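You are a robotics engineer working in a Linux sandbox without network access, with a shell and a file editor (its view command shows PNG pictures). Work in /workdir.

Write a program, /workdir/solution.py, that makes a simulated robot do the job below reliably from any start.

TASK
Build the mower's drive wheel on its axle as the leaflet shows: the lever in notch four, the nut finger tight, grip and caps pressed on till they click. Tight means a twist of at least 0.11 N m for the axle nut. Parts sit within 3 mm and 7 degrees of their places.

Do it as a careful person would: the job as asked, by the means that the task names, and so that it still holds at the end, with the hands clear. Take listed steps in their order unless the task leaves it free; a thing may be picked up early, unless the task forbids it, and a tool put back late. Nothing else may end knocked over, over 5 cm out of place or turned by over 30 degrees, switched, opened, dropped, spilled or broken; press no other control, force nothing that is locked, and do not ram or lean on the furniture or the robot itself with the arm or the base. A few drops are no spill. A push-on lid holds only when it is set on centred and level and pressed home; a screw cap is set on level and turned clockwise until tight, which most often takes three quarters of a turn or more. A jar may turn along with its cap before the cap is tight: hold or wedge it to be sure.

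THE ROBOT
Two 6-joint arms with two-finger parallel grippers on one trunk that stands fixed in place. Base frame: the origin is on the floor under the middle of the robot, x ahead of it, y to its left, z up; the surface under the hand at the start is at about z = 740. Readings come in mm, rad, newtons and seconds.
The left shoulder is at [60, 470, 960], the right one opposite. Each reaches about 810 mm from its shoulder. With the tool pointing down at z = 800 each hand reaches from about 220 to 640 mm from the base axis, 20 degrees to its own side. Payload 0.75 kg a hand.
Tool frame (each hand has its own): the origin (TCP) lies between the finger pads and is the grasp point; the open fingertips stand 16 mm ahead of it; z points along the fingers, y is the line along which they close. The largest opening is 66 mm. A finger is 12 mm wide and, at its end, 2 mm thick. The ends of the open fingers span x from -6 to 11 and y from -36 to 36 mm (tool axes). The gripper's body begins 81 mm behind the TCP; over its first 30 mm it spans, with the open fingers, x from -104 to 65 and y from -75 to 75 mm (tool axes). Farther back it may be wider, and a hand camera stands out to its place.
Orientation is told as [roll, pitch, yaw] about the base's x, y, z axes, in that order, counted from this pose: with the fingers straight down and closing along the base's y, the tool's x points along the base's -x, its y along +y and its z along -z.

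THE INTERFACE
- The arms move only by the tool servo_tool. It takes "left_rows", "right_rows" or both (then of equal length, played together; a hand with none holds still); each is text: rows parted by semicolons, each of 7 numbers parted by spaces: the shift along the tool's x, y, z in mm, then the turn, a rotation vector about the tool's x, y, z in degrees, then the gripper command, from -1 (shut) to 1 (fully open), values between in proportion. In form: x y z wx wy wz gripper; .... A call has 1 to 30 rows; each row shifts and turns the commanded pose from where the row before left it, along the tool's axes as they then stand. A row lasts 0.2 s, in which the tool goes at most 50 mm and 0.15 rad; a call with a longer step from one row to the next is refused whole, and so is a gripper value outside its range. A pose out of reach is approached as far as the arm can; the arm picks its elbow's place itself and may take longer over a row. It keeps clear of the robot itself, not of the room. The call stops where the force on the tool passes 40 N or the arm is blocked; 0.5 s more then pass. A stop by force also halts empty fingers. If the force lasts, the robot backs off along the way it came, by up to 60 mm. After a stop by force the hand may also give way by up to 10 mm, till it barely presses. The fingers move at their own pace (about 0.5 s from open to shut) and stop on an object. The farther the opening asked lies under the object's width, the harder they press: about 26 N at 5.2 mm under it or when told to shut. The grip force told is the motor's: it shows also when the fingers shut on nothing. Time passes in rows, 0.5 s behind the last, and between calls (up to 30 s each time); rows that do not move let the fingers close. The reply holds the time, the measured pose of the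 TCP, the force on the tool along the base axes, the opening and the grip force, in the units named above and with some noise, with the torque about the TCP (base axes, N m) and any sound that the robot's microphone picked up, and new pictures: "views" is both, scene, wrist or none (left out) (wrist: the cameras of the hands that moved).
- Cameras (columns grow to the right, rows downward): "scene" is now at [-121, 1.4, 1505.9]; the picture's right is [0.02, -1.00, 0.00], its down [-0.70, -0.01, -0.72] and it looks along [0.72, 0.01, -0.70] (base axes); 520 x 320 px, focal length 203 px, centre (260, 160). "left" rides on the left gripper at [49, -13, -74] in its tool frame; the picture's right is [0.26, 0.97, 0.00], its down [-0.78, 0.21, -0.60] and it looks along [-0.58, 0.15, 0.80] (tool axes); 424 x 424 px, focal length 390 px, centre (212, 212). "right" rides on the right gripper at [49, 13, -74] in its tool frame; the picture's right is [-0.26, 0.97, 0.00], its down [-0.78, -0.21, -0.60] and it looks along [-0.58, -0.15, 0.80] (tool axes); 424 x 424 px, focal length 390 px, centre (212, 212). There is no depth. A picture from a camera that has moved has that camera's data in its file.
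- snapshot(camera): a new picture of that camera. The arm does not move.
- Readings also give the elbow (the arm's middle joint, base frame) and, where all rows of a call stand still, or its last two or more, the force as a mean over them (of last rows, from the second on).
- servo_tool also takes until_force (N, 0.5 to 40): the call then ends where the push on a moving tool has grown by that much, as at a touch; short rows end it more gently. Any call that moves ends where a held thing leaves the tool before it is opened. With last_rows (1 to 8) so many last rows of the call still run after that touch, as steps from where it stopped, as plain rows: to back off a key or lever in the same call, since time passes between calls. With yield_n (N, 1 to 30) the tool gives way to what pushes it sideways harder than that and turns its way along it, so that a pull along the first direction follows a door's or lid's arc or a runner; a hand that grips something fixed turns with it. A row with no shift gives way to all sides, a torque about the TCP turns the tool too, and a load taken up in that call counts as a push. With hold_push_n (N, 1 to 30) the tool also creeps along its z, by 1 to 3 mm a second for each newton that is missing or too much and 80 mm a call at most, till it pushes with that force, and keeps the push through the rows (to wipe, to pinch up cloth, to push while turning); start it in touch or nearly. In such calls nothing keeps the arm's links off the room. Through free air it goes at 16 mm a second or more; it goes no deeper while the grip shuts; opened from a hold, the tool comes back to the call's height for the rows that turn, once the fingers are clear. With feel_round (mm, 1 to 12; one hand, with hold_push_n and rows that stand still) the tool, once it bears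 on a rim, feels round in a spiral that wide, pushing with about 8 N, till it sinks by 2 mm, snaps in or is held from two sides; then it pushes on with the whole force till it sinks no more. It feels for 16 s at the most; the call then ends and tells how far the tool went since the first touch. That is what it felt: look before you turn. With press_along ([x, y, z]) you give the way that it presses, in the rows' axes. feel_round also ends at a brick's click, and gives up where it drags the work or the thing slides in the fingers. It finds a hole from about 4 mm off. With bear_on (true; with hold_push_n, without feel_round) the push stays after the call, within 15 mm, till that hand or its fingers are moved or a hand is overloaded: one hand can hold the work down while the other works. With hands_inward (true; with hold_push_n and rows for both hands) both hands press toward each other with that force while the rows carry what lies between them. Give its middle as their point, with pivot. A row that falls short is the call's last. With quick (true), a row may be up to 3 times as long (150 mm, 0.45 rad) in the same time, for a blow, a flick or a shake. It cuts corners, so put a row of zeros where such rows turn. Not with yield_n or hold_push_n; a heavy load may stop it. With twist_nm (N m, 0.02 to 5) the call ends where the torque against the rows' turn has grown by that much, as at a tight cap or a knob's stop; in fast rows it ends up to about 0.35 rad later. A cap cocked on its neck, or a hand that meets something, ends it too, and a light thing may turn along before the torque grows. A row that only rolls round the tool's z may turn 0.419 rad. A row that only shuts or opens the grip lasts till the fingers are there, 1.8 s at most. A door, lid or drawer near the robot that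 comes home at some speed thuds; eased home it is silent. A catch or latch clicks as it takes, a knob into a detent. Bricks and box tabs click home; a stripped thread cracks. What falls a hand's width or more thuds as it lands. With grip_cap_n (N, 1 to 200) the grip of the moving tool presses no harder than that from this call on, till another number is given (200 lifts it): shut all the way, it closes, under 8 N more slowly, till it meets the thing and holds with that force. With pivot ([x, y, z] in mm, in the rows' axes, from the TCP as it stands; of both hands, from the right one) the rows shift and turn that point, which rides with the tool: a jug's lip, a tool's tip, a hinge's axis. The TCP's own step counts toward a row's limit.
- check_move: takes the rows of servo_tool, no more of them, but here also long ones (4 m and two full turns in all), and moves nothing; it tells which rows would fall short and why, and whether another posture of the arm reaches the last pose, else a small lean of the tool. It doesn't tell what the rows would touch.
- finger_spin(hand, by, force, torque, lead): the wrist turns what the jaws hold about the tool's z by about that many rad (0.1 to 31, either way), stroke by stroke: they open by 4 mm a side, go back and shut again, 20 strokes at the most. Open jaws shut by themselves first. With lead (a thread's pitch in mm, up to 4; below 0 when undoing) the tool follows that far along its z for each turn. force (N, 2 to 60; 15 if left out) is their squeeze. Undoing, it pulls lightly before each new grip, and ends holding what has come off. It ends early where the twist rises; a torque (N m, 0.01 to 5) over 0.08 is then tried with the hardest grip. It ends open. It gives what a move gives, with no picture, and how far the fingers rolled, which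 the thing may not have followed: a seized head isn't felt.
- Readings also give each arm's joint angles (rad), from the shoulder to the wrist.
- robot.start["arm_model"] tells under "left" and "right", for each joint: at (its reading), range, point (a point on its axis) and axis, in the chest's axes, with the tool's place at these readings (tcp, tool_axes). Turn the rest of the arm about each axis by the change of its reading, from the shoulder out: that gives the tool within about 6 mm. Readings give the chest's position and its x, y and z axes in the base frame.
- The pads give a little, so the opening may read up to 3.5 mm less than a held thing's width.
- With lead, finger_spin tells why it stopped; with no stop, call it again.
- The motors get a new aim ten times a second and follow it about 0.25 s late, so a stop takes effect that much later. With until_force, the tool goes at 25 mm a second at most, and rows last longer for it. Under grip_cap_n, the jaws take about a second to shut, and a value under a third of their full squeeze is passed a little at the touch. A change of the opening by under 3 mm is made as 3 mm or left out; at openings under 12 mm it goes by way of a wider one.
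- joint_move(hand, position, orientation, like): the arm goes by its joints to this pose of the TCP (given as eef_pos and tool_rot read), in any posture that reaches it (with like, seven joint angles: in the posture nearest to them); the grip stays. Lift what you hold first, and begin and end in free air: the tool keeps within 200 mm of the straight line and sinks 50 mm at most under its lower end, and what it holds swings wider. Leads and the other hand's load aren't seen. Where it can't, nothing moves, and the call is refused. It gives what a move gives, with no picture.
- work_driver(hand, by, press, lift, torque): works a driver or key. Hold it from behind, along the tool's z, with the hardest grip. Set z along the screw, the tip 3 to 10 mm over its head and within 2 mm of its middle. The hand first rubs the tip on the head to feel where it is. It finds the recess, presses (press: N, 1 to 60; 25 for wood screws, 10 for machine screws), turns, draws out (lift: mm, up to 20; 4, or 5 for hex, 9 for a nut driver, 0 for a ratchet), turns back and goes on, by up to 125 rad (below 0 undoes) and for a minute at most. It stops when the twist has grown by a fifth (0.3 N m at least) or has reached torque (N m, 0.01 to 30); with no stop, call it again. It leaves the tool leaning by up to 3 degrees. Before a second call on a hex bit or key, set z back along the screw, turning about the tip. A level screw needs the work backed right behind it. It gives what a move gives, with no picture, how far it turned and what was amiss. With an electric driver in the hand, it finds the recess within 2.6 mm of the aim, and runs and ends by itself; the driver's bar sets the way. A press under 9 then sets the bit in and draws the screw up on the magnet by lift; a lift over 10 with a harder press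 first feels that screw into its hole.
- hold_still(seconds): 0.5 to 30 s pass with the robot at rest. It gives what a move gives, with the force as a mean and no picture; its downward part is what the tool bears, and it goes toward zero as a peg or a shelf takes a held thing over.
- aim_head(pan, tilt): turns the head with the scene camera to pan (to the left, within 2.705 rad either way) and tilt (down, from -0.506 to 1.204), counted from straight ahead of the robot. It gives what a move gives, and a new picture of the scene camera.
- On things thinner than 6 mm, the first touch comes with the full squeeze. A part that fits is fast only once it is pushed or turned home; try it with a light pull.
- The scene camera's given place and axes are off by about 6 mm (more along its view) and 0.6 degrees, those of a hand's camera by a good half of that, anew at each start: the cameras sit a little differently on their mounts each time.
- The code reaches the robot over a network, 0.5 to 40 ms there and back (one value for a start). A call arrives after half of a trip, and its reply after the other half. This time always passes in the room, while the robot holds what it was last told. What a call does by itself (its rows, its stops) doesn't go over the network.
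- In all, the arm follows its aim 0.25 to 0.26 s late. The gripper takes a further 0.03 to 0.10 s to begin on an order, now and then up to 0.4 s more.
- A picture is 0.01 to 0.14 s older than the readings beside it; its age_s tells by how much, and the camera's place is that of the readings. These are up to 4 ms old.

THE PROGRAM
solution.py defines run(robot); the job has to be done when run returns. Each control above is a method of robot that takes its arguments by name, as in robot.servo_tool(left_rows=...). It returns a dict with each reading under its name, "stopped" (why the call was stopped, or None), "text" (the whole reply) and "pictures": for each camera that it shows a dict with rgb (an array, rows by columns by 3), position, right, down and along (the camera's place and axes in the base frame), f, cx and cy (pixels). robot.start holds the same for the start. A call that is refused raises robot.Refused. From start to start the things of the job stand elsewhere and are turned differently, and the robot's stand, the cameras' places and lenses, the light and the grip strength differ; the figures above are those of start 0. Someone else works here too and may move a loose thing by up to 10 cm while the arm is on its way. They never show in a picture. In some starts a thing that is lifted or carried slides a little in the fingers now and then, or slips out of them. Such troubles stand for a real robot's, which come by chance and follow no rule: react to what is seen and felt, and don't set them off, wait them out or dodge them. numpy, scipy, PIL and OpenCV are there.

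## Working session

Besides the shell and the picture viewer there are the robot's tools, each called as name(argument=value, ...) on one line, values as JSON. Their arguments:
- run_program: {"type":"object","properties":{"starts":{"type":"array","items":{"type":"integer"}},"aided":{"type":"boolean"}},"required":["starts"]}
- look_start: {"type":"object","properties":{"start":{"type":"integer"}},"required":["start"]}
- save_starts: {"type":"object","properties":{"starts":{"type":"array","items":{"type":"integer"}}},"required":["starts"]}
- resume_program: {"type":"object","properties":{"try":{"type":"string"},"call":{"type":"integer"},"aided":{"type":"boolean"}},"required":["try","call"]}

Start 0 reads:
clock: 0.0
left_eef_pos: [328.1, 132.5, 992.4]
left_tool_rot: [0.009, 0.009, 0.0]
left_contact_force: [0.4, 0.1, 0.8]
left_wrist_torque: [0.03, -0.02, -0.01]
left_gripper_width: 66.0
left_grasp_force: 0.1
left_joint angles: [0.899, 0.267, 0.0, 1.443, 0.002, 1.445, 0.897]
left_elbow: [145.1, 363.1, 1234.0]
right_eef_pos: [338.3, -104.8, 1031.2]
right_tool_rot: [-0.01, 0.007, 0.002]
right_contact_force: [-0.7, 0.3, 0.2]
right_wrist_torque: [0.01, -0.05, 0.02]
right_gripper_width: 66.0
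right_grasp_force: 0.0
right_joint angles: [0.92, 0.363, 0.0, 1.169, 0.0, 1.623, 0.918]
right_elbow: [158.1, -341.0, 1218.8]
chest position: [0.0, 0.0, 960.0]
chest axes: [[1.0, 0.0004, 0.0], [-0.0004, 1.0, 0.0], [0.0, 0.0, 1.0]]
head pan, tilt: [0.017, 0.773]
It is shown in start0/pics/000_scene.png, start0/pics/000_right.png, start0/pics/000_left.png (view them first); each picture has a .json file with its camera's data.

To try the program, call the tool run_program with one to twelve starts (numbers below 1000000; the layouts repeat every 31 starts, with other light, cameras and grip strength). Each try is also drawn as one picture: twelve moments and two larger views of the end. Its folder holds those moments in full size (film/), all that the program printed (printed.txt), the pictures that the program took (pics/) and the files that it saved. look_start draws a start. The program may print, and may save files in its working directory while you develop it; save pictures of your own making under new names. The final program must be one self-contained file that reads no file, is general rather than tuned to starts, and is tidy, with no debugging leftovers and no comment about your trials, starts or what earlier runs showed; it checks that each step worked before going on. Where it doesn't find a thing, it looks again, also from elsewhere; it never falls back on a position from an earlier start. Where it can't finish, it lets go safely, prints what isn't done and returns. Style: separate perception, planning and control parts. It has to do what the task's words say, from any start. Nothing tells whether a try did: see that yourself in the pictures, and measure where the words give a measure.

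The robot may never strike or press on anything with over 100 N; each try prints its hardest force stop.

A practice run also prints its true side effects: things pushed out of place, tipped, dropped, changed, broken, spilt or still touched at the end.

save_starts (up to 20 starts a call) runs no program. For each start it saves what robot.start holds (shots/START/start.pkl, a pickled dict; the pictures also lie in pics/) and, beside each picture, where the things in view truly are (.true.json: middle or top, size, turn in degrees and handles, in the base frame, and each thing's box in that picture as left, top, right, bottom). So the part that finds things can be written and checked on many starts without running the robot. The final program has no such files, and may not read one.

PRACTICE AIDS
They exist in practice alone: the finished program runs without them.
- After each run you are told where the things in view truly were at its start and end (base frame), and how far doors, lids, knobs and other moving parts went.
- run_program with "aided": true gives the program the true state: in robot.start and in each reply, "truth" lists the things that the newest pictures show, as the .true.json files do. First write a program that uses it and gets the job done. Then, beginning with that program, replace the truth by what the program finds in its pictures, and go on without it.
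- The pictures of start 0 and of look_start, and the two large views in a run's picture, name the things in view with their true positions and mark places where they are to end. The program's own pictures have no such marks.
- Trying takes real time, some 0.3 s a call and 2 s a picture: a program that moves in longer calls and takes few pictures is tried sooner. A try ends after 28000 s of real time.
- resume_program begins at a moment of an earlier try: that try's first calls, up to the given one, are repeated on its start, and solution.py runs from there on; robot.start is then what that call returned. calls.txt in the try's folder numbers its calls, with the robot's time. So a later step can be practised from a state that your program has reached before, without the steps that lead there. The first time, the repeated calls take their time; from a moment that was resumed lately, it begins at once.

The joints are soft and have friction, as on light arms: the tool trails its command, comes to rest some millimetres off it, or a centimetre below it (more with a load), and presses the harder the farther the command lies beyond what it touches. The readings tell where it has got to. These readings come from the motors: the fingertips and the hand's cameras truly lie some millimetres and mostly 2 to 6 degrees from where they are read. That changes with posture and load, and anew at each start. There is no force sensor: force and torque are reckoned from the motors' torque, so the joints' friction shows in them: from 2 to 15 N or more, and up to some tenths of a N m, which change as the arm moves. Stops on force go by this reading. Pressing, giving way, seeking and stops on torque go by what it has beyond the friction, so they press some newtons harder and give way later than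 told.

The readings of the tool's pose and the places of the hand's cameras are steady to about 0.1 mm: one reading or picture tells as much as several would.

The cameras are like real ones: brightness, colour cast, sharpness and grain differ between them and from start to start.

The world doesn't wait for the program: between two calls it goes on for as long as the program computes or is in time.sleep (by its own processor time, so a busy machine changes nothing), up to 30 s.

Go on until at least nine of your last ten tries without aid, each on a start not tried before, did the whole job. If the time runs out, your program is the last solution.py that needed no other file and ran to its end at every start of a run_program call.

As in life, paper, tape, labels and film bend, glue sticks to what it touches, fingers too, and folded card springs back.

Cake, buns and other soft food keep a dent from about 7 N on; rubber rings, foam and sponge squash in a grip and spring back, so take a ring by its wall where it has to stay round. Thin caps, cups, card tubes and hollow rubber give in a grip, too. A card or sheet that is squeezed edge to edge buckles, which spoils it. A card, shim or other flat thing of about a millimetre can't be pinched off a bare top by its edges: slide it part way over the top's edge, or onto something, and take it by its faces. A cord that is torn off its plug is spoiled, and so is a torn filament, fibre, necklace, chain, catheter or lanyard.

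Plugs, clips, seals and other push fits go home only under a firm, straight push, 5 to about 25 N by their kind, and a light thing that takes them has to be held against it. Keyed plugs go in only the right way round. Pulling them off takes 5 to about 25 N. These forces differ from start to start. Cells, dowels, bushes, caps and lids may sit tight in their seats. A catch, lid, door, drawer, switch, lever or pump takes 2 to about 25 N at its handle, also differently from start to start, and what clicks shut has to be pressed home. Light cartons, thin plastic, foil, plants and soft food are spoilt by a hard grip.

```bash
cd /workdir; ls -laR . | head -50; for f in start0/pics/*.json; do echo $f; cat $f; echo; done; nproc; python3 -V
```

```text
.:
total 16
drwxr-xr-x  4 agent agent 4096 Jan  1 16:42 .
drwxr-xr-x 22 root  root  4096 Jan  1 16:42 ..
drwxr-xr-x  2 agent agent 4096 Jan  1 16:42 pics
drwxr-xr-x  3 agent agent 4096 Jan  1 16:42 start0

./pics:
total 8
drwxr-xr-x 2 agent agent 4096 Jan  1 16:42 .
drwxr-xr-x 4 agent agent 4096 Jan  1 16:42 ..

./start0:
total 12
drwxr-xr-x 3 agent agent 4096 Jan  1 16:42 .
drwxr-xr-x 4 agent agent 4096 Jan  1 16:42 ..
drwxr-xr-x 2 agent agent 4096 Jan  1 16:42 pics

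./start0/pics:
total 812
drwxr-xr-x 2 agent agent   4096 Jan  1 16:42 .
drwxr-xr-x 3 agent agent   4096 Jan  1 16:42 ..
-rw-r--r-- 1 agent agent    195 Jan  1  1970 000_left.json
-rw-r--r-- 1 agent agent 261820 Jan  1  1970 000_left.png
-rw-r--r-- 1 agent agent    196 Jan  1  1970 000_right.json
-rw-r--r-- 1 agent agent 287176 Jan  1  1970 000_right.png
-rw-r--r-- 1 agent agent    194 Jan  1  1970 000_scene.json
-rw-r--r-- 1 agent agent 254020 Jan  1  1970 000_scene.png
start0/pics/000_left.json
{"position": [279.3, 118.8, 1066.8], "right": [-0.2558, 0.9666, 0.0101], "down": [0.781, 0.2005, 0.5914], "along": [0.5697, 0.1592, -0.8063], "f": 389.9, "cx": 212.0, "cy": 212.0, "age_s": 0.073}
start0/pics/000_right.json
{"position": [290.5, -91.6, 1105.9], "right": [0.2549, 0.9668, -0.0131], "down": [0.7804, -0.1977, 0.5932], "along": [0.571, -0.1614, -0.805], "f": 389.9, "cx": 212.0, "cy": 212.0, "age_s": 0.078}
start0/pics/000_scene.json
{"position": [-121.0, 1.4, 1505.9], "right": [0.0171, -0.9999, 0.0], "down": [-0.6988, -0.012, -0.7152], "along": [0.7151, 0.0123, -0.6989], "f": 202.9, "cx": 260.0, "cy": 160.0, "age_s": 0.083}
2
Python 3.13.15
```

View /workdir/start0/pics/000_scene.png

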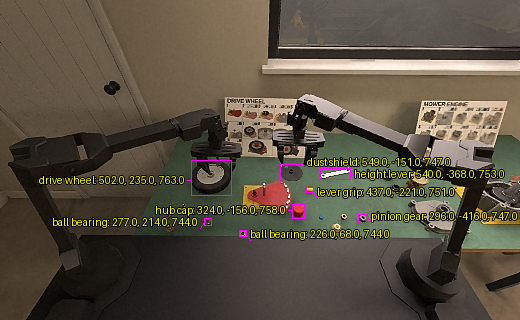

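View /workdir/start0/pics/000_right.png

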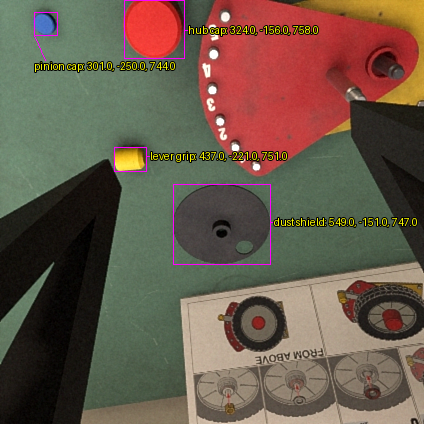

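View /workdir/start0/pics/000_left.png

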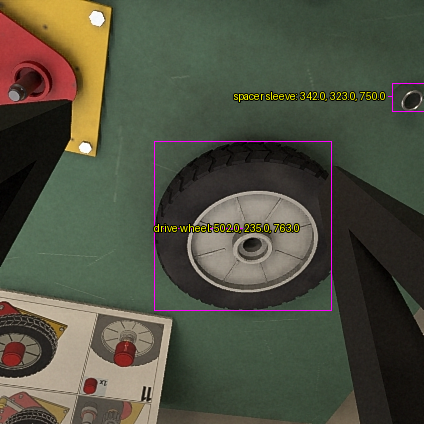

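save_starts(starts=[0,1,2,3,4,5,6,7,8,9])

```text
shots/0: start.pkl, pics/000_scene.true.json, pics/000_right.true.json, pics/000_left.true.json
shots/1: start.pkl, pics/000_scene.true.json, pics/000_right.true.json, pics/000_left.true.json
shots/2: start.pkl, pics/000_scene.true.json, pics/000_right.true.json, pics/000_left.true.json
shots/3: start.pkl, pics/000_scene.true.json, pics/000_right.true.json, pics/000_left.true.json
shots/4: start.pkl, pics/000_scene.true.json, pics/000_right.true.json, pics/000_left.true.json
shots/5: start.pkl, pics/000_scene.true.json, pics/000_right.true.json, pics/000_left.true.json
shots/6: start.pkl, pics/000_scene.true.json, pics/000_right.true.json, pics/000_left.true.json
shots/7: start.pkl, pics/000_scene.true.json, pics/000_right.true.json, pics/000_left.true.json
shots/8: start.pkl, pics/000_scene.true.json, pics/000_right.true.json, pics/000_left.true.json
shots/9: start.pkl, pics/000_scene.true.json, pics/000_right.true.json, pics/000_left.true.json
```

look_start(start=1)

```text
clock: 0.0
left_eef_pos: [354.6, 347.2, 1087.7]
left_tool_rot: [0.005, 0.009, 0.0]
left_contact_force: [0.1, -0.4, -0.5]
left_wrist_torque: [0.01, 0.01, -0.03]
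left_gripper_width: 65.9
left_grasp_force: 0.1
left_joint angles: [0.396, -0.124, 0.0, 1.62, 0.0, 1.656, 0.394]
left_elbow: [79.9, 461.1, 1264.9]
right_eef_pos: [290.1, 5.6, 1055.1]
right_tool_rot: [-0.004, 0.0, 0.003]
right_contact_force: [0.3, 0.1, -0.9]
right_wrist_torque: [0.03, -0.01, -0.02]
right_gripper_width: 65.9
right_grasp_force: 0.0
right_joint angles: [1.121, 0.827, 0.0, 0.274, 0.0, 2.044, 1.117]
right_elbow: [174.0, -235.1, 1119.0]
chest position: [0.0, -0.0, 960.2]
chest axes: [[1.0, 0.0004, 0.0], [-0.0004, 1.0, 0.0], [0.0, 0.0, 1.0]]
head pan, tilt: [0.19, 1.038]
pictures: runs/002_start1/pics/000_scene.png, runs/002_start1/pics/000_right.png, runs/002_start1/pics/000_left.png
```

```bash
cd /workdir; for c in scene right left; do echo $c; cat shots/0/pics/000_$c.true.json; echo; done; python3 -c "
import pickle
s=pickle.load(open('shots/0/start.pkl','rb'))
for k,v in s.items():
    if k!='pictures': print(k,':',v)
print({k:(v if k!='rgb' else v.shape) for k,v in s['pictures']['scene'].items()})
"; pip list 2>/dev/null
```

```text
scene
{"time_s": 0.0, "things": [{"name": "height lever", "centre": [540.0, -368.0, 753.0], "size": [157.0, 28.0, 26.0], "yaw": -75.0, "tilt": 0, "foot_top_z": [740.0, 766.0], "box": [320, 168, 350, 179]}, {"name": "dust shield", "centre": [549.0, -151.0, 747.0], "size": [114.0, 114.0, 15.0], "yaw": -151.0, "tilt": 0, "foot_top_z": [740.0, 755.0], "box": [280, 164, 303, 181]}, {"name": "pinion gear", "centre": [296.0, -416.0, 747.0], "size": [32.0, 31.0, 14.0], "yaw": 118.0, "tilt": 0, "foot_top_z": [740.0, 754.0], "box": [358, 214, 367, 223]}, {"name": "ball bearing", "centre": [277.0, 214.0, 744.0], "size": [28.0, 28.0, 9.0], "yaw": 83.0, "tilt": 0, "foot_top_z": [740.0, 749.0], "box": [204, 218, 211, 225]}, {"name": "ball bearing",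 "centre": [226.0, 68.0, 744.0], "size": [28.0, 28.0, 9.0], "yaw": 42.0, "tilt": 0, "foot_top_z": [740.0, 749.0], "box": [239, 230, 246, 236]}, {"name": "spacer sleeve", "centre": [342.0, 323.0, 750.0], "size": [17.0, 17.0, 20.0], "yaw": 62.0, "tilt": 0, "foot_top_z": [740.0, 760.0]}, {"name": "drive wheel", "centre": [502.0, 235.0, 763.0], "size": [187.0, 187.0, 46.0], "yaw": 79.0, "tilt": 0, "foot_top_z": [740.0, 786.0], "box": [191, 160, 231, 195]}, {"name": "lever grip", "centre": [437.0, -221.0, 751.0], "size": [22.0, 22.0, 28.0], "yaw": -98.0, "tilt": 90, "foot_top_z": [740.0, 762.0], "box": [306, 187, 313, 192]}, {"name": "pinion cap", "centre": [301.0, -250.0, 744.0], "size": [17.0, 17.0, 8.0], "yaw": 27.0, "tilt": 0, "foot_top_z": [740.0, 748.0]}, {"name": "hub cap", "centre": [324.0, -156.0, 758.0], "size": [46.0, 46.0, 37.0], "yaw": -170.0, "tilt": 0, "foot_top_z": [740.0, 777.0], "box": [292, 204, 304, 218]}]}
right
{"time_s": 0.0, "things": [{"name": "height lever", "centre": [540.0, -368.0, 753.0], "size": [157.0, 28.0, 26.0], "yaw": -75.0, "tilt": 0, "foot_top_z": [740.0, 766.0]}, {"name": "dust shield", "centre": [549.0, -151.0, 747.0], "size": [114.0, 114.0, 15.0], "yaw": -151.0, "tilt": 0, "foot_top_z": [740.0, 755.0], "box": [173, 184, 270, 264]}, {"name": "pinion gear", "centre": [296.0, -416.0, 747.0], "size": [32.0, 31.0, 14.0], "yaw": 118.0, "tilt": 0, "foot_top_z": [740.0, 754.0]}, {"name": "ball bearing", "centre": [277.0, 214.0, 744.0], "size": [28.0, 28.0, 9.0], "yaw": 83.0, "tilt": 0, "foot_top_z": [740.0, 749.0]}, {"name": "ball bearing", "centre": [226.0, 68.0, 744.0], "size": [28.0, 28.0, 9.0], "yaw": 42.0, "tilt": 0, "foot_top_z": [740.0, 749.0]}, {"name": "spacer sleeve", "centre": [342.0, 323.0, 750.0], "size": [17.0, 17.0, 20.0], "yaw":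 62.0, "tilt": 0, "foot_top_z": [740.0, 760.0]}, {"name": "drive wheel", "centre": [502.0, 235.0, 763.0], "size": [187.0, 187.0, 46.0], "yaw": 79.0, "tilt": 0, "foot_top_z": [740.0, 786.0]}, {"name": "lever grip", "centre": [437.0, -221.0, 751.0], "size": [22.0, 22.0, 28.0], "yaw": -98.0, "tilt": 90, "foot_top_z": [740.0, 762.0], "box": [114, 147, 146, 171]}, {"name": "pinion cap", "centre": [301.0, -250.0, 744.0], "size": [17.0, 17.0, 8.0], "yaw": 27.0, "tilt": 0, "foot_top_z": [740.0, 748.0], "box": [34, 12, 57, 35]}, {"name": "hub cap", "centre": [324.0, -156.0, 758.0], "size": [46.0, 46.0, 37.0], "yaw": -170.0, "tilt": 0, "foot_top_z": [740.0, 777.0], "box": [124, 0, 184, 58]}]}
left
{"time_s": 0.0, "things": [{"name": "height lever", "centre": [540.0, -368.0, 753.0], "size": [157.0, 28.0, 26.0], "yaw": -75.0, "tilt": 0, "foot_top_z": [740.0, 766.0]}, {"name": "dust shield", "centre": [549.0, -151.0, 747.0], "size": [114.0, 114.0, 15.0], "yaw": -151.0, "tilt": 0, "foot_top_z": [740.0, 755.0]}, {"name": "pinion gear", "centre": [296.0, -416.0, 747.0], "size": [32.0, 31.0, 14.0], "yaw": 118.0, "tilt": 0, "foot_top_z": [740.0, 754.0]}, {"name": "ball bearing", "centre": [277.0, 214.0, 744.0], "size": [28.0, 28.0, 9.0], "yaw": 83.0, "tilt": 0, "foot_top_z": [740.0, 749.0]}, {"name": "ball bearing", "centre": [226.0, 68.0, 744.0], "size": [28.0, 28.0, 9.0], "yaw": 42.0, "tilt": 0, "foot_top_z": [740.0, 749.0]}, {"name": "spacer sleeve", "centre": [342.0, 323.0, 750.0], "size": [17.0, 17.0, 20.0], "yaw": 62.0, "tilt": 0, "foot_top_z": [740.0, 760.0], "box": [392, 83, 424, 111]}, {"name": "drive wheel", "centre": [502.0, 235.0, 763.0], "size": [187.0, 187.0, 46.0], "yaw": 79.0, "tilt": 0, "foot_top_z": [740.0, 786.0], "box": [154, 141, 331, 310]}, {"name": "lever grip", "centre":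 [437.0, -221.0, 751.0], "size": [22.0, 22.0, 28.0], "yaw": -98.0, "tilt": 90, "foot_top_z": [740.0, 762.0]}, {"name": "pinion cap", "centre": [301.0, -250.0, 744.0], "size": [17.0, 17.0, 8.0], "yaw": 27.0, "tilt": 0, "foot_top_z": [740.0, 748.0]}, {"name": "hub cap", "centre": [324.0, -156.0, 758.0], "size": [46.0, 46.0, 37.0], "yaw": -170.0, "tilt": 0, "foot_top_z": [740.0, 777.0]}]}
stopped : None
text : clock: 0.0
left_eef_pos: [328.1, 132.5, 992.4]
left_tool_rot: [0.009, 0.009, 0.0]
left_contact_force: [0.4, 0.1, 0.8]
left_wrist_torque: [0.03, -0.02, -0.01]
left_gripper_width: 66.0
left_grasp_force: 0.1
left_joint angles: [0.899, 0.267, 0.0, 1.443, 0.002, 1.445, 0.897]
left_elbow: [145.1, 363.1, 1234.0]
right_eef_pos: [338.3, -104.8, 1031.2]
right_tool_rot: [-0.01, 0.007, 0.002]
right_contact_force: [-0.7, 0.3, 0.2]
right_wrist_torque: [0.01, -0.05, 0.02]
right_gripper_width: 66.0
right_grasp_force: 0.0
right_joint angles: [0.92, 0.363, 0.0, 1.169, 0.0, 1.623, 0.918]
right_elbow: [158.1, -341.0, 1218.8]
chest position: [0.0, 0.0, 960.0]
chest axes: [[1.0, 0.0004, 0.0], [-0.0004, 1.0, 0.0], [0.0, 0.0, 1.0]]
head pan, tilt: [0.017, 0.773]
clock : 0.0
left_eef_pos : [328.1, 132.5, 992.4]
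left_tool_rot : [0.009, 0.009, 0.0]
left_contact_force : [0.4, 0.1, 0.8]
left_wrist_torque : [0.03, -0.02, -0.01]
left_gripper_width : 66.0
left_grasp_force : 0.1
left_joint angles : [0.899, 0.267, 0.0, 1.443, 0.002, 1.445, 0.897]
left_elbow : [145.1, 363.1, 1234.0]
right_eef_pos : [338.3, -104.8, 1031.2]
right_tool_rot : [-0.01, 0.007, 0.002]
right_contact_force : [-0.7, 0.3, 0.2]
right_wrist_torque : [0.01, -0.05, 0.02]
right_gripper_width : 66.0
right_grasp_force : 0.0
right_joint angles : [0.92, 0.363, 0.0, 1.169, 0.0, 1.623, 0.918]
right_elbow : [158.1, -341.0, 1218.8]
chest position : [0.0, 0.0, 960.0]
chest axes : [[1.0, 0.0004, 0.0], [-0.0004, 1.0, 0.0], [0.0, 0.0, 1.0]]
head pan, tilt : [0.017, 0.773]
arm_model : {'left': {'at': [0.89867, 0.26686, 0.0, 1.44339, 0.00227, 1.44426, 0.89745], 'range': [[-3.05433, 3.05433], [-1.81514, 1.22173], [0.0, 0.0], [0.03491, 3.10669], [-3.05433, 3.05433], [-1.8326, 2.19911], [-3.05433, 3.05433]], 'point': [[60.0, 470.0, -48.0], [60.0, 470.0, 0.0], [60.0, 470.0, 0.0], [145.0, 363.1, 273.7], [268.3, 208.1, 245.9], [330.0, 130.7, 232.0], [329.0, 131.6, 127.3]], 'axis': [[0.0, 0.0, -1.0], [0.7825, 0.6226, 0.0], [0.0, 0.0, 0.0], [0.7825, 0.6226, 0.0], [-0.6166, 0.775, 0.139], [0.7824, 0.6228, -0.0022], [0.0097, -0.0088, 0.9999]], 'slides': [False, False, False, False, False, False, False], 'tcp': [328.1, 132.4, 32.3], 'tool_axes': [[-1.0, 0.0002, 0.0089], [0.0003, 1.0, 0.0087], [-0.0089, 0.0088, -0.9999]]}, 'right': {'at': [0.91979, 0.36233, 0.0, 1.16972, -0.00052, 1.62316, 0.91804], 'range': [[-3.05433, 3.05433], [-1.81514, 1.22173], [0.0, 0.0], [0.03491, 3.10669], [-3.05433, 3.05433], [-1.8326, 2.19911], [-3.05433, 3.05433]], 'point': [[60.0, -470.0, -48.1], [60.0, -470.0, 0.0], [60.0, -470.0, 0.0], [158.2, -341.1, 259.4], [279.3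, -182.1, 267.1], [339.8, -102.6, 271.0], [339.0, -103.8, 166.3]], 'axis': [[0.0, 0.0, 1.0], [-0.7955, 0.6059, 0.0], [0.0, 0.0, 0.0], [-0.7955, 0.6059, 0.0], [0.6055, 0.7949, 0.0387], [-0.7955, 0.606, -0.0005], [-0.0078, -0.0111, -0.9999]], 'slides': [False, False, False, False, False, False, False], 'tcp': [338.3, -104.8, 71.3], 'tool_axes': [[-1.0, -0.0009, 0.0071], [-0.001, 0.9999, -0.0111], [-0.0071, -0.0111, -0.9999]]}}
{'position': array([-1.2100e+02,  1.4000e+00,  1.5059e+03]), 'right': array([ 0.0171, -0.9999,  0.    ]), 'down': array([-0.6988, -0.012 , -0.7152]), 'along': array([ 0.7151,  0.0123, -0.6989]), 'f': 202.9, 'cx': 260.0, 'cy': 160.0, 'age_s': 0.083, 'rgb': (320, 520, 3)}
```

View /workdir/runs/002_start1/pics/000_scene.png

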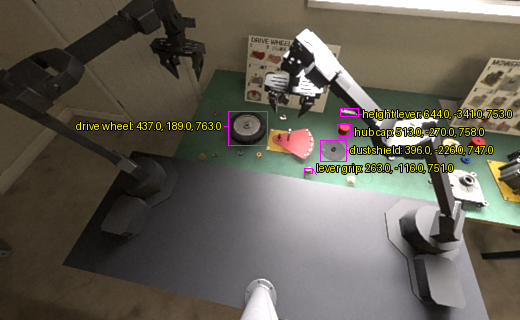

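```bash
cd /workdir; mkdir -p v; cat > up.py <<'E'
import sys
from PIL import Image
def up(src,dst,box=None,k=3):
    im=Image.open(src).convert('RGB')
    if box: im=im.crop(box)
    im=im.resize((int(im.width*k),int(im.height*k)),Image.LANCZOS); im.save(dst)
if __name__=='__main__':
    a=sys.argv
    up(a[1],a[2],tuple(map(int,a[4].split(','))) if len(a)>4 else None,float(a[3]))
E
python3 up.py shots/0/pics/000_scene.png v/a.png 4 160,80,520,260
python3 - <<'E'
from PIL import Image
W=Image.new('RGB',(520*3,320*3))
for i in range(9):
    W.paste(Image.open(f'/workdir/shots/{i+1}/pics/000_scene.png'),(520*(i%3),320*(i//3)))
W.save('/workdir/v/b.png')
E
python3 - <<'E'
import json
for i in range(10):
    t=json.load(open(f'/workdir/shots/{i}/pics/000_scene.true.json'))
    print(i,[(x['name'],x['centre'][:2],x['yaw']) for x in t['things']])
E
```

```text
0 [('height lever', [540.0, -368.0], -75.0), ('dust shield', [549.0, -151.0], -151.0), ('pinion gear', [296.0, -416.0], 118.0), ('ball bearing', [277.0, 214.0], 83.0), ('ball bearing', [226.0, 68.0], 42.0), ('spacer sleeve', [342.0, 323.0], 62.0), ('drive wheel', [502.0, 235.0], 79.0), ('lever grip', [437.0, -221.0], -98.0), ('pinion cap', [301.0, -250.0], 27.0), ('hub cap', [324.0, -156.0], -170.0)]
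1 [('height lever', [644.0, -341.0], 86.0), ('dust shield', [396.0, -226.0], -87.0), ('ball bearing', [548.0, 26.0], 13.0), ('ball bearing', [515.0, 380.0], 163.0), ('drive wheel', [437.0, 189.0], 85.0), ('lever grip', [263.0, -116.0], -73.0), ('hub cap', [513.0, -270.0], 144.0)]
2 [('bronze bushing', [414.0, 77.0], -166.0), ('height lever', [593.0, 45.0], 98.0), ('dust shield', [415.0, -423.0], 85.0), ('pinion gear', [656.0, -416.0], -20.0), ('ball bearing', [364.0, 25.0], 3.0), ('ball bearing', [339.0, -40.0], -6.0), ('spacer sleeve', [436.0, 401.0], -64.0), ('drive wheel', [438.0, 216.0], 167.0), ('steel washer', [300.0, 305.0], -90.0), ('lever grip', [332.0, -548.0], -14.0), ('hub cap', [645.0, -261.0], -76.0)]
3 [('bronze bushing', [458.0, -300.0], -77.0), ('height lever', [402.0, -586.0], 28.0), ('dust shield', [572.0, -351.0], -67.0), ('pinion gear', [358.0, -471.0], -13.0), ('ball bearing', [407.0, 55.0], 113.0), ('drive wheel', [574.0, 174.0], -175.0), ('steel washer', [300.0, 205.0], -90.0), ('lever grip', [459.0, -446.0], 49.0), ('axle nut', [391.0, 99.0], 167.0), ('hub cap', [594.0, -205.0], 138.0), ('leaflet', [806.0, -153.0], -90.0)]
4 [('height lever', [594.0, -380.0], 87.0), ('dust shield', [453.0, -412.0], -65.0), ('bronze washer', [305.0, -400.0], -90.0), ('pinion gear', [328.0, -147.0], -111.0), ('ball bearing', [351.0, 126.0], 32.0), ('ball bearing', [367.0, 254.0], 99.0), ('drive wheel', [534.0, 113.0], 112.0), ('lever grip', [495.0, -285.0], -37.0), ('pinion cap', [286.0, -335.0], -6.0), ('hub cap', [304.0, -5.0], -120.0)]
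5 [('bronze bushing', [594.0, -173.0], -8.0), ('height lever', [685.0, -401.0], -104.0), ('dust shield', [444.0, -289.0], 122.0), ('pinion gear', [321.0, -178.0], 63.0), ('ball bearing', [592.0, 28.0], 111.0), ('ball bearing', [321.0, 360.0], -86.0), ('spacer sleeve', [368.0, 99.0], 29.0), ('drive wheel', [540.0, 175.0], 7.0), ('steel washer', [300.0, 305.0], -90.0), ('lever grip', [354.0, -502.0], -15.0), ('axle nut', [467.0, 327.0], 18.0), ('hub cap', [600.0, -113.0], 59.0)]
6 [('height lever', [497.0, -496.0], -87.0), ('dust shield', [374.0, -333.0], 70.0), ('bronze washer', [255.0, -400.0], -90.0), ('pinion gear', [428.0, -592.0], -58.0), ('ball bearing', [585.0, -97.0], -113.0), ('ball bearing', [234.0, 105.0], 121.0), ('spacer sleeve', [399.0, 16.0], 153.0), ('drive wheel', [492.0, 206.0], 144.0), ('lever grip', [492.0, -330.0], -167.0), ('pinion cap', [274.0, -448.0], 39.0), ('hub cap', [511.0, -101.0], -88.0)]
7 [('height lever', [663.0, -365.0], -100.0), ('dust shield', [530.0, -236.0], 148.0), ('bronze washer', [355.0, -300.0], -90.0), ('pinion gear', [365.0, -387.0], -16.0), ('ball bearing', [419.0, 450.0], 145.0), ('ball bearing', [437.0, 365.0], 164.0), ('spacer sleeve', [583.0, 377.0], 112.0), ('drive wheel', [560.0, 223.0], 8.0), ('steel washer', [350.0, 355.0], -90.0), ('lever grip', [441.0, -521.0], 117.0), ('hub cap', [361.0, 60.0], 88.0)]
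8 [('bronze bushing', [324.0, -156.0], -169.0), ('height lever', [590.0, -126.0], -71.0), ('dust shield', [530.0, -353.0], 49.0), ('bronze washer', [305.0, -350.0], -90.0), ('pinion gear', [259.0, -289.0], -114.0), ('ball bearing', [273.0, 137.0], 51.0), ('ball bearing', [326.0, 2.0], 167.0), ('drive wheel', [507.0, 143.0], 165.0), ('lever grip', [643.0, -242.0], -102.0), ('pinion cap', [402.0, -290.0], -98.0), ('hub cap', [287.0, -78.0], -13.0)]
9 [('bronze bushing', [628.0, -286.0], 112.0), ('height lever', [300.0, -212.0], 125.0), ('dust shield', [450.0, -339.0], -99.0), ('pinion gear', [234.0, -458.0], 78.0), ('ball bearing', [238.0, -74.0], -42.0), ('ball bearing', [404.0, 329.0], -19.0), ('drive wheel', [422.0, 164.0], -80.0), ('steel washer', [250.0, 255.0], -90.0), ('lever grip', [448.0, -472.0], -54.0), ('pinion cap', [479.0, -241.0], 78.0), ('hub cap', [507.0, 3.0], 140.0)]
```

View /workdir/v/a.png

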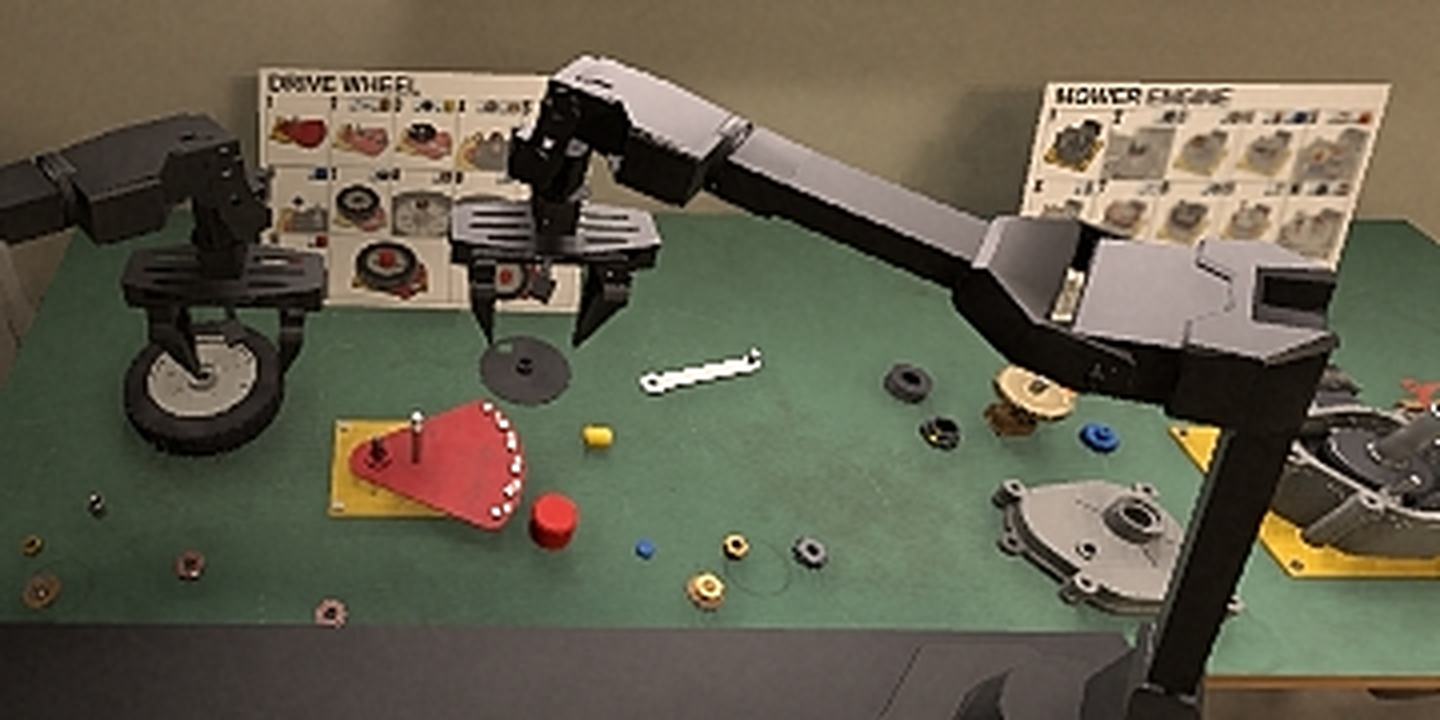

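View /workdir/v/b.png

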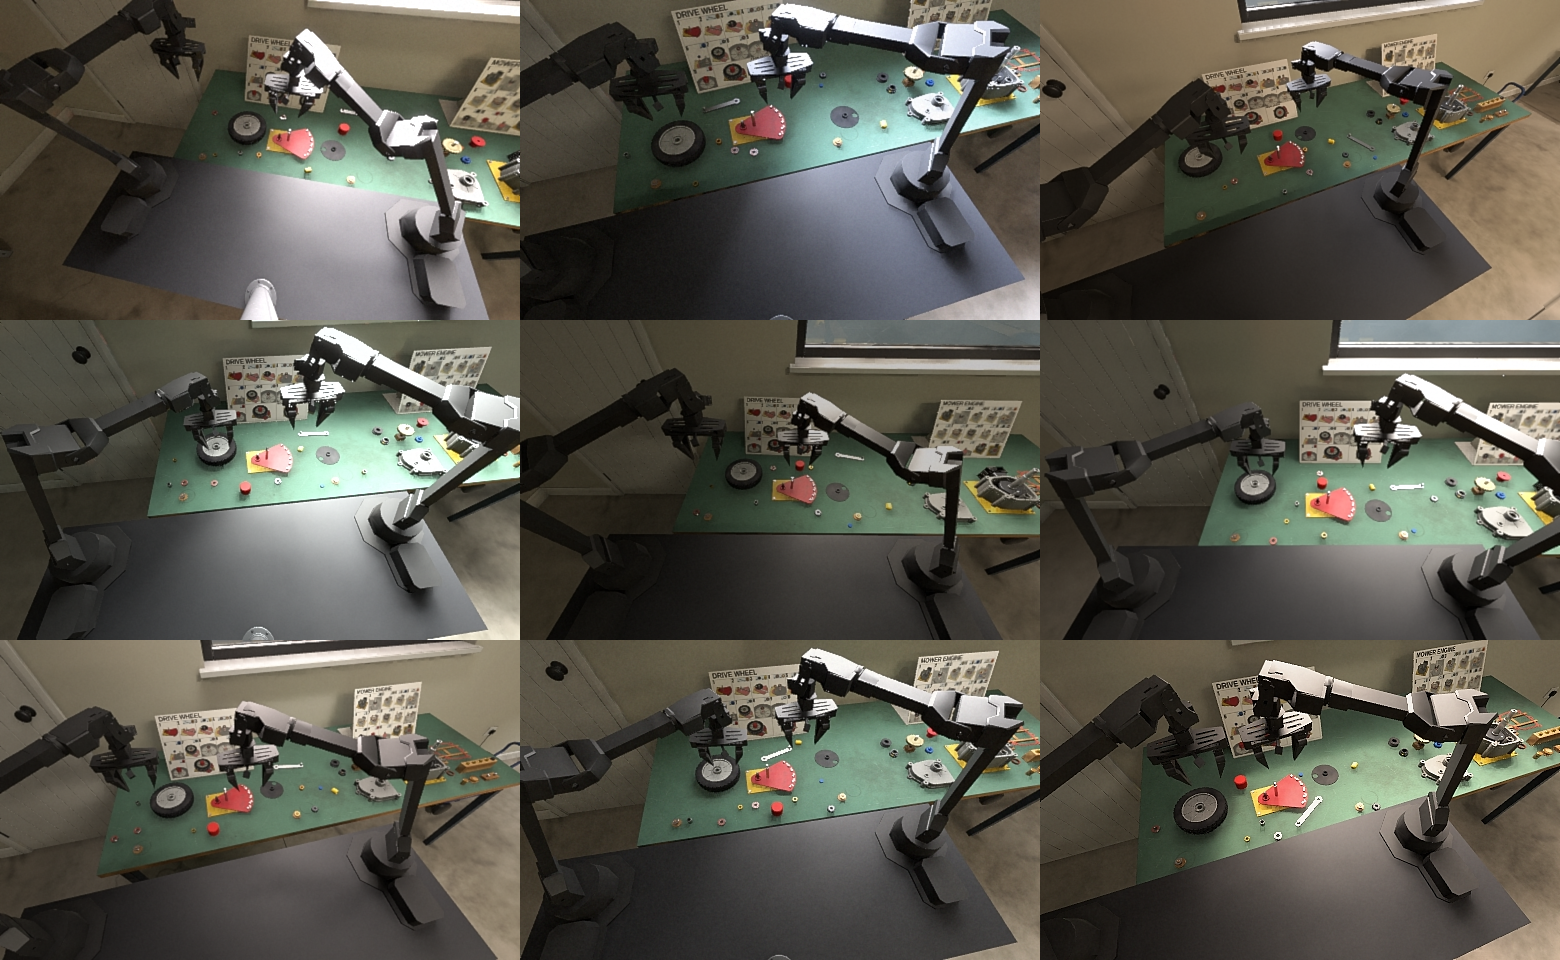

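```bash
cd /workdir; python3 - <<'E'
import json,glob,pickle,numpy as np
seen={}
for f in sorted(glob.glob('shots/*/pics/*.true.json')):
    for x in json.load(open(f))['things']:
        seen.setdefault(x['name'],x)
for k,v in seen.items(): print(v)
s=pickle.load(open('shots/0/start.pkl','rb'))
c=s['pictures']['scene']
def bp(u,v,z=740):
    d=c['along']+c['right']*(u-c['cx'])/c['f']+c['down']*(v-c['cy'])/c['f']
    return c['position']+d*(z-c['position'][2])/d[2]
for p in [(224,157),(304,158),(243,185),(243,209),(264,195),(254,195),(290,197)]: print(p,bp(*p).round())
E
```

```text
{'name': 'height lever', 'centre': [540.0, -368.0, 753.0], 'size': [157.0, 28.0, 26.0], 'yaw': -75.0, 'tilt': 0, 'foot_top_z': [740.0, 766.0]}
{'name': 'dust shield', 'centre': [549.0, -151.0, 747.0], 'size': [114.0, 114.0, 15.0], 'yaw': -151.0, 'tilt': 0, 'foot_top_z': [740.0, 755.0]}
{'name': 'pinion gear', 'centre': [296.0, -416.0, 747.0], 'size': [32.0, 31.0, 14.0], 'yaw': 118.0, 'tilt': 0, 'foot_top_z': [740.0, 754.0]}
{'name': 'ball bearing', 'centre': [277.0, 214.0, 744.0], 'size': [28.0, 28.0, 9.0], 'yaw': 83.0, 'tilt': 0, 'foot_top_z': [740.0, 749.0]}
{'name': 'spacer sleeve', 'centre': [342.0, 323.0, 750.0], 'size': [17.0, 17.0, 20.0], 'yaw': 62.0, 'tilt': 0, 'foot_top_z': [740.0, 760.0], 'box': [392, 83, 424, 111]}
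{'name': 'drive wheel', 'centre': [502.0, 235.0, 763.0], 'size': [187.0, 187.0, 46.0], 'yaw': 79.0, 'tilt': 0, 'foot_top_z': [740.0, 786.0], 'box': [154, 141, 331, 310]}
{'name': 'lever grip', 'centre': [437.0, -221.0, 751.0], 'size': [22.0, 22.0, 28.0], 'yaw': -98.0, 'tilt': 90, 'foot_top_z': [740.0, 762.0]}
{'name': 'pinion cap', 'centre': [301.0, -250.0, 744.0], 'size': [17.0, 17.0, 8.0], 'yaw': 27.0, 'tilt': 0, 'foot_top_z': [740.0, 748.0]}
{'name': 'hub cap', 'centre': [324.0, -156.0, 758.0], 'size': [46.0, 46.0, 37.0], 'yaw': -170.0, 'tilt': 0, 'foot_top_z': [740.0, 777.0]}
{'name': 'bronze bushing', 'centre': [414.0, 77.0, 748.0], 'size': [20.0, 20.0, 16.0], 'yaw': -166.0, 'tilt': 0, 'foot_top_z': [740.0, 756.0], 'box': [78, 48, 104, 76]}
{'name': 'steel washer', 'centre': [300.0, 305.0, 755.0], 'size': [22.0, 21.0, 2.0], 'yaw': -90.0, 'tilt': 0, 'foot_top_z': [754.0, 756.0], 'box': [369, 0, 392, 7]}
{'name': 'axle nut', 'centre': [391.0, 99.0, 745.0], 'size': [20.0, 17.0, 10.0], 'yaw': 167.0, 'tilt': 0, 'foot_top_z': [740.0, 750.0], 'box': [251, 83, 271, 103]}
{'name': 'leaflet', 'centre': [806.0, -153.0, 873.0], 'size': [420.0, 193.0, 265.0], 'yaw': -90.0, 'tilt': 0, 'foot_top_z': [740.0, 1005.0], 'box': [0, 260, 174, 424]}
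{'name': 'bronze washer', 'centre': [305.0, -400.0, 755.0], 'size': [24.0, 23.0, 3.0], 'yaw': -90.0, 'tilt': 0, 'foot_top_z': [754.0, 757.0]}
(224, 157) [683. 213. 740.]
(304, 158) [ 682. -225.  740.]
(243, 185) [490.  93. 740.]
(243, 209) [358.  83. 740.]
(264, 195) [433.  -7. 740.]
(254, 195) [432.  38. 740.]
(290, 197) [ 424. -126.  740.]
```

```bash
cd /workdir; mkdir -p dev; cat > dev/base.py <<'E'
import numpy as np, pickle, time, os
from scipy.spatial.transform import Rotation as Rot
R0=np.diag([-1.,1.,-1.])
def rot_of(rpy): return Rot.from_euler('xyz',rpy).as_matrix()@R0
def rpy_of(R): return Rot.from_matrix(R@R0).as_euler('xyz')
def pose(r,h): return np.array(r[h+'_eef_pos'],float), rot_of(r[h+'_tool_rot'])
def rows_to(p,R,p1,R1,g,step=30.,ang=0.12,n=None):
    rv=Rot.from_matrix(R.T@R1).as_rotvec()
    if n is None: n=int(max(1,np.ceil(np.linalg.norm(p1-p)/step),np.ceil(np.linalg.norm(rv)/ang)))
    out=[];Rc=R.copy();d=(p1-p)/n;dR=Rot.from_rotvec(rv/n).as_matrix()
    for i in range(n):
        out.append(list(Rc.T@d)+list(np.degrees(rv/n))+[g]);Rc=Rc@dR
    return out
def txt(rows): return ';'.join(' '.join('%.4f'%v for v in r) for r in rows)
E
cat dev/base.py > solution.py; cat >> solution.py <<'E'
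def run(robot):
    print(os.getcwd(), os.listdir('.'), os.path.exists('/workdir/dev'))
    r=robot.start
    def go(h,p1,rpy,views='wrist'):
        nonlocal r
        p,R=pose(r,h)
        rows=rows_to(p,R,np.array(p1,float),rot_of(rpy),1)
        r=robot.servo_tool(**{h+'_rows':txt(rows)},views=views)
        print(h,p1,rpy,'->',r[h+'_eef_pos'],r[h+'_tool_rot'],r['stopped'],r[h+'_contact_force'],r['clock'])
    go('left',[330,330,1000],[0,0,0],'none')
    print(r['text'])
    for i in range(3):
        r=robot.servo_tool(left_rows='0 0 0 0 0 0 1'); print(r['left_eef_pos'],r['left_tool_rot'],r['clock'])
    for z,x in ((1000,590),(920,560),(850,530)):
        for y in (-130,-10):
            go('right',[x,y,z],[0,-0.5,0.15])
    go('right',[400,-250,1000],[0,0,0],'none')
    for z,x in ((1000,590),(920,560),(850,530)):
        for y in (150,40):
            go('left',[x,y,z],[0,-0.5,-0.15])
    go('left',[330,330,1000],[0,0,0],'none')
E
```

```text
(no output)
```

run_program(starts=[0], aided=true)

```text
start 0: the program ran to its end; ended at 29 s after 18 calls; force stops 0; side effects: none; picture: runs/003_start0/film.png
truly, at the start (base frame, mm): height lever middle [540.0, -368.0, 753.0], turned -75.0 degrees; dust shield middle [549.0, -151.0, 747.0], turned -151.0 degrees; pinion gear middle [296.0, -416.0, 747.0], turned 118.0 degrees; ball bearing middle [277.0, 214.0, 744.0], turned 83.0 degrees; ball bearing middle [226.0, 68.0, 744.0], turned 42.0 degrees; spacer sleeve middle [342.0, 323.0, 750.0], turned 62.0 degrees; drive wheel middle [502.0, 235.0, 763.0], turned 79.0 degrees; lever grip middle [437.0, -221.0, 751.0], turned -98.0 degrees; pinion cap middle [301.0, -250.0, 744.0], turned 27.0 degrees; hub cap middle [324.0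, -156.0, 758.0], turned -170.0 degrees
truly, at the end (base frame, mm): height lever middle [540.0, -368.0, 753.0], turned -75.0 degrees; dust shield middle [549.0, -151.0, 747.0], turned -151.0 degrees; pinion gear middle [296.0, -416.0, 747.0], turned 118.0 degrees; ball bearing middle [277.0, 214.0, 744.0], turned 83.0 degrees; ball bearing middle [226.0, 68.0, 744.0], turned 42.0 degrees; drive wheel middle [502.0, 235.0, 763.0], turned 79.0 degrees; lever grip middle [437.0, -221.0, 751.0], turned -98.0 degrees; hub cap middle [324.0, -156.0, 758.0], turned -170.0 degrees; leaflet middle [752.0, -24.0, 873.0], turned -92.0 degrees; crank gear middle [450.0, -620.0, 751.0], turned -55.0 degrees
ool_rot: [-0.002, 0.009, 0.0]
left_contact_force: [2.9, -1.4, 0.7]
left_wrist_torque: [0.01, 0.07, -0.01]
left_gripper_width: 66.0
left_grasp_force: 0.0
left_joint angles: [0.483, -0.143, 0.0, 1.944, 0.005, 1.347, 0.482]
left_elbow: [74.0, 462.0, 1265.1]
right_eef_pos: [338.4, -105.1, 1031.2]
right_tool_rot: [-0.012, 0.005, 0.002]
right_contact_force: [1.0, 1.1, -1.0]
right_wrist_torque: [-0.03, 0.03, -0.01]
right_gripper_width: 66.0
right_grasp_force: 0.1
right_joint angles: [0.92, 0.363, 0.0, 1.169, -0.002, 1.623, 0.918]
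right_elbow: [158.1, -341.0, 1218.8]
left joints allow a turn about the tool's z of: [3.491, -2.443]
chest position: [0.0, 0.0, 960.0]
chest axes: [[1.0, 0.0, 0.0], [0.0, 1.0, 0.0], [0.0, 0.0, 1.0]]
head pan, tilt: [0.017, 0.773]
[331.0, 328.1, 996.8] [-0.002, 0.009, 0.0] 2.6
[331.0, 328.2, 996.7] [-0.002, 0.009, 0.002] 3.4
[330.9, 328.3, 996.7] [-0.002, 0.009, 0.002] 4.1
right [590, -130, 1000] [0, -0.5, 0.15] -> [585.6, -130.1, 1001.2] [0.008, -0.487, 0.141] None [-5.9, -5.0, -1.9] 6.4
right [590, -10, 1000] [0, -0.5, 0.15] -> [591.7, -95.7, 1002.4] [0.014, -0.501, 0.138] None [-2.2, -2.6, 0.7] 7.3
right [560, -130, 920] [0, -0.5, 0.15] -> [557.1, -128.4, 897.7] [-0.026, -0.466, 0.167] None [5.6, 5.8, -0.1] 8.7
right [560, -10, 920] [0, -0.5, 0.15] -> [561.4, -26.1, 945.5] [0.021, -0.538, 0.138] None [-1.7, -3.1, 0.2] 10.2
right [530, -130, 850] [0, -0.5, 0.15] -> [526.2, -131.7, 826.6] [-0.019, -0.464, 0.166] None [4.9, 5.1, -2.1] 11.8
right [530, -10, 850] [0, -0.5, 0.15] -> [532.8, -12.8, 872.2] [0.012, -0.527, 0.141] None [-6.6, -7.4, -0.8] 13.4
right [400, -250, 1000] [0, 0, 0] -> [401.5, -244.4, 988.5] [-0.007, 0.01, 0.0] None [4.3, 2.5, 0.3] 16.1
left [590, 150, 1000] [0, -0.5, -0.15] -> [589.6, 152.0, 1005.8] [-0.007, -0.501, -0.142] None [-5.0, 4.2, -2.0] 18.9
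left [590, 40, 1000] [0, -0.5, -0.15] -> [589.1, 93.9, 1002.3] [-0.002, -0.499, -0.153] None [-3.4, 2.6, -0.6] 20.3
left [560, 150, 920] [0, -0.5, -0.15] -> [560.3, 148.8, 904.7] [0.012, -0.478, -0.161] None [5.1, -3.3, -2.0] 21.7
left [560, 40, 920] [0, -0.5, -0.15] -> [560.3, 44.3, 936.5] [-0.01, -0.524, -0.136] None [-6.5, 5.1, 0.3] 23.0
left [530, 150, 850] [0, -0.5, -0.15] -> [527.8, 147.7, 833.3] [0.019, -0.471, -0.162] None [4.3, -2.8, -1.4] 24.5
left [530, 40, 850] [0, -0.5, -0.15] -> [533.2, 42.8, 869.7] [-0.013, -0.531, -0.145] None [-4.0, 5.2, -0.1] 25.9
left [330, 330, 1000] [0, 0, 0] -> [331.8, 327.3, 993.7] [-0.003, -0.002, 0.0] None [2.9, -3.0, -0.3] 29.1
```

```bash
cd /workdir; ls runs/003_start0 runs/003_start0/*/ ; head -c 600 runs/003_start0/printed.txt; cat runs/003_start0/calls.txt | cut -c1-200; python3 - <<'E'
from PIL import Image
import glob
fs=sorted(glob.glob('/workdir/runs/003_start0/pics/*.png'))
fs=[f for f in fs if '000_' not in f]
W=Image.new('RGB',(424*4,424*3))
for i,f in enumerate(fs[:12]):
    W.paste(Image.open(f).rotate(180),(424*(i%4),424*(i//4)))
W.save('/workdir/v/b.png')
E
```

```text
runs/003_start0:
calls.txt
film
film.png
pics
printed.txt
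solution.py

runs/003_start0/film/:
00_0s.png
01_0s.png
02_6s.png
03_6s.png
04_12s.png
05_12s.png
06_19s.png
07_19s.png
08_25s.png
09_25s.png
10_29s.png
11_29s.png

runs/003_start0/pics/:
000_left.json
000_left.png
000_right.json
000_right.png
000_scene.json
000_scene.png
005_right.json
005_right.png
007_right.json
007_right.png
008_right.json
008_right.png
009_right.json
009_right.png
010_right.json
010_right.png
012_right.json
012_right.png
014_left.json
014_left.png
016_left.json
016_left.png
017_left.json
017_left.png
018_left.json
018_left.png
019_left.json
019_left.png
021_left.json
021_left.png
/workdir/runs/003_start0 ['.link', 'solution.py', 'printed.txt', 'pics'] True
left [330, 330, 1000] [0, 0, 0] -> [330.9, 326.4, 996.9] [-0.002, 0.009, 0.0] None [2.9, -1.4, 0.7] 1.9
clock: 1.9
left_eef_pos: [330.9, 326.4, 996.9]
left_tool_rot: [-0.002, 0.009, 0.0]
left_contact_force: [2.9, -1.4, 0.7]
left_wrist_torque: [0.01, 0.07, -0.01]
left_gripper_width: 66.0
left_grasp_force: 0.0
left_joint angles: [0.483, -0.143, 0.0, 1.944, 0.005, 1.347, 0.482]
left_elbow: [74.0, 462.0, 1265.1]
right_eef_pos: [338.4, -105.1, 1031.2]
right_tool_rot: [-0.012, 0.005, 0.002]
right_contact_force: [1.0, 1.1, 1 1.9 s servo_tool
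2 2.6 s servo_tool
3 3.4 s servo_tool
4 4.1 s servo_tool
5 6.4 s servo_tool
6 7.3 s servo_tool
7 8.7 s servo_tool
8 10.2 s servo_tool
9 11.8 s servo_tool
10 13.4 s servo_tool
11 16.1 s servo_tool
12 18.9 s servo_tool
13 20.3 s servo_tool
14 21.7 s servo_tool
15 23.0 s servo_tool
16 24.5 s servo_tool
17 25.9 s servo_tool
18 29.1 s servo_tool
```

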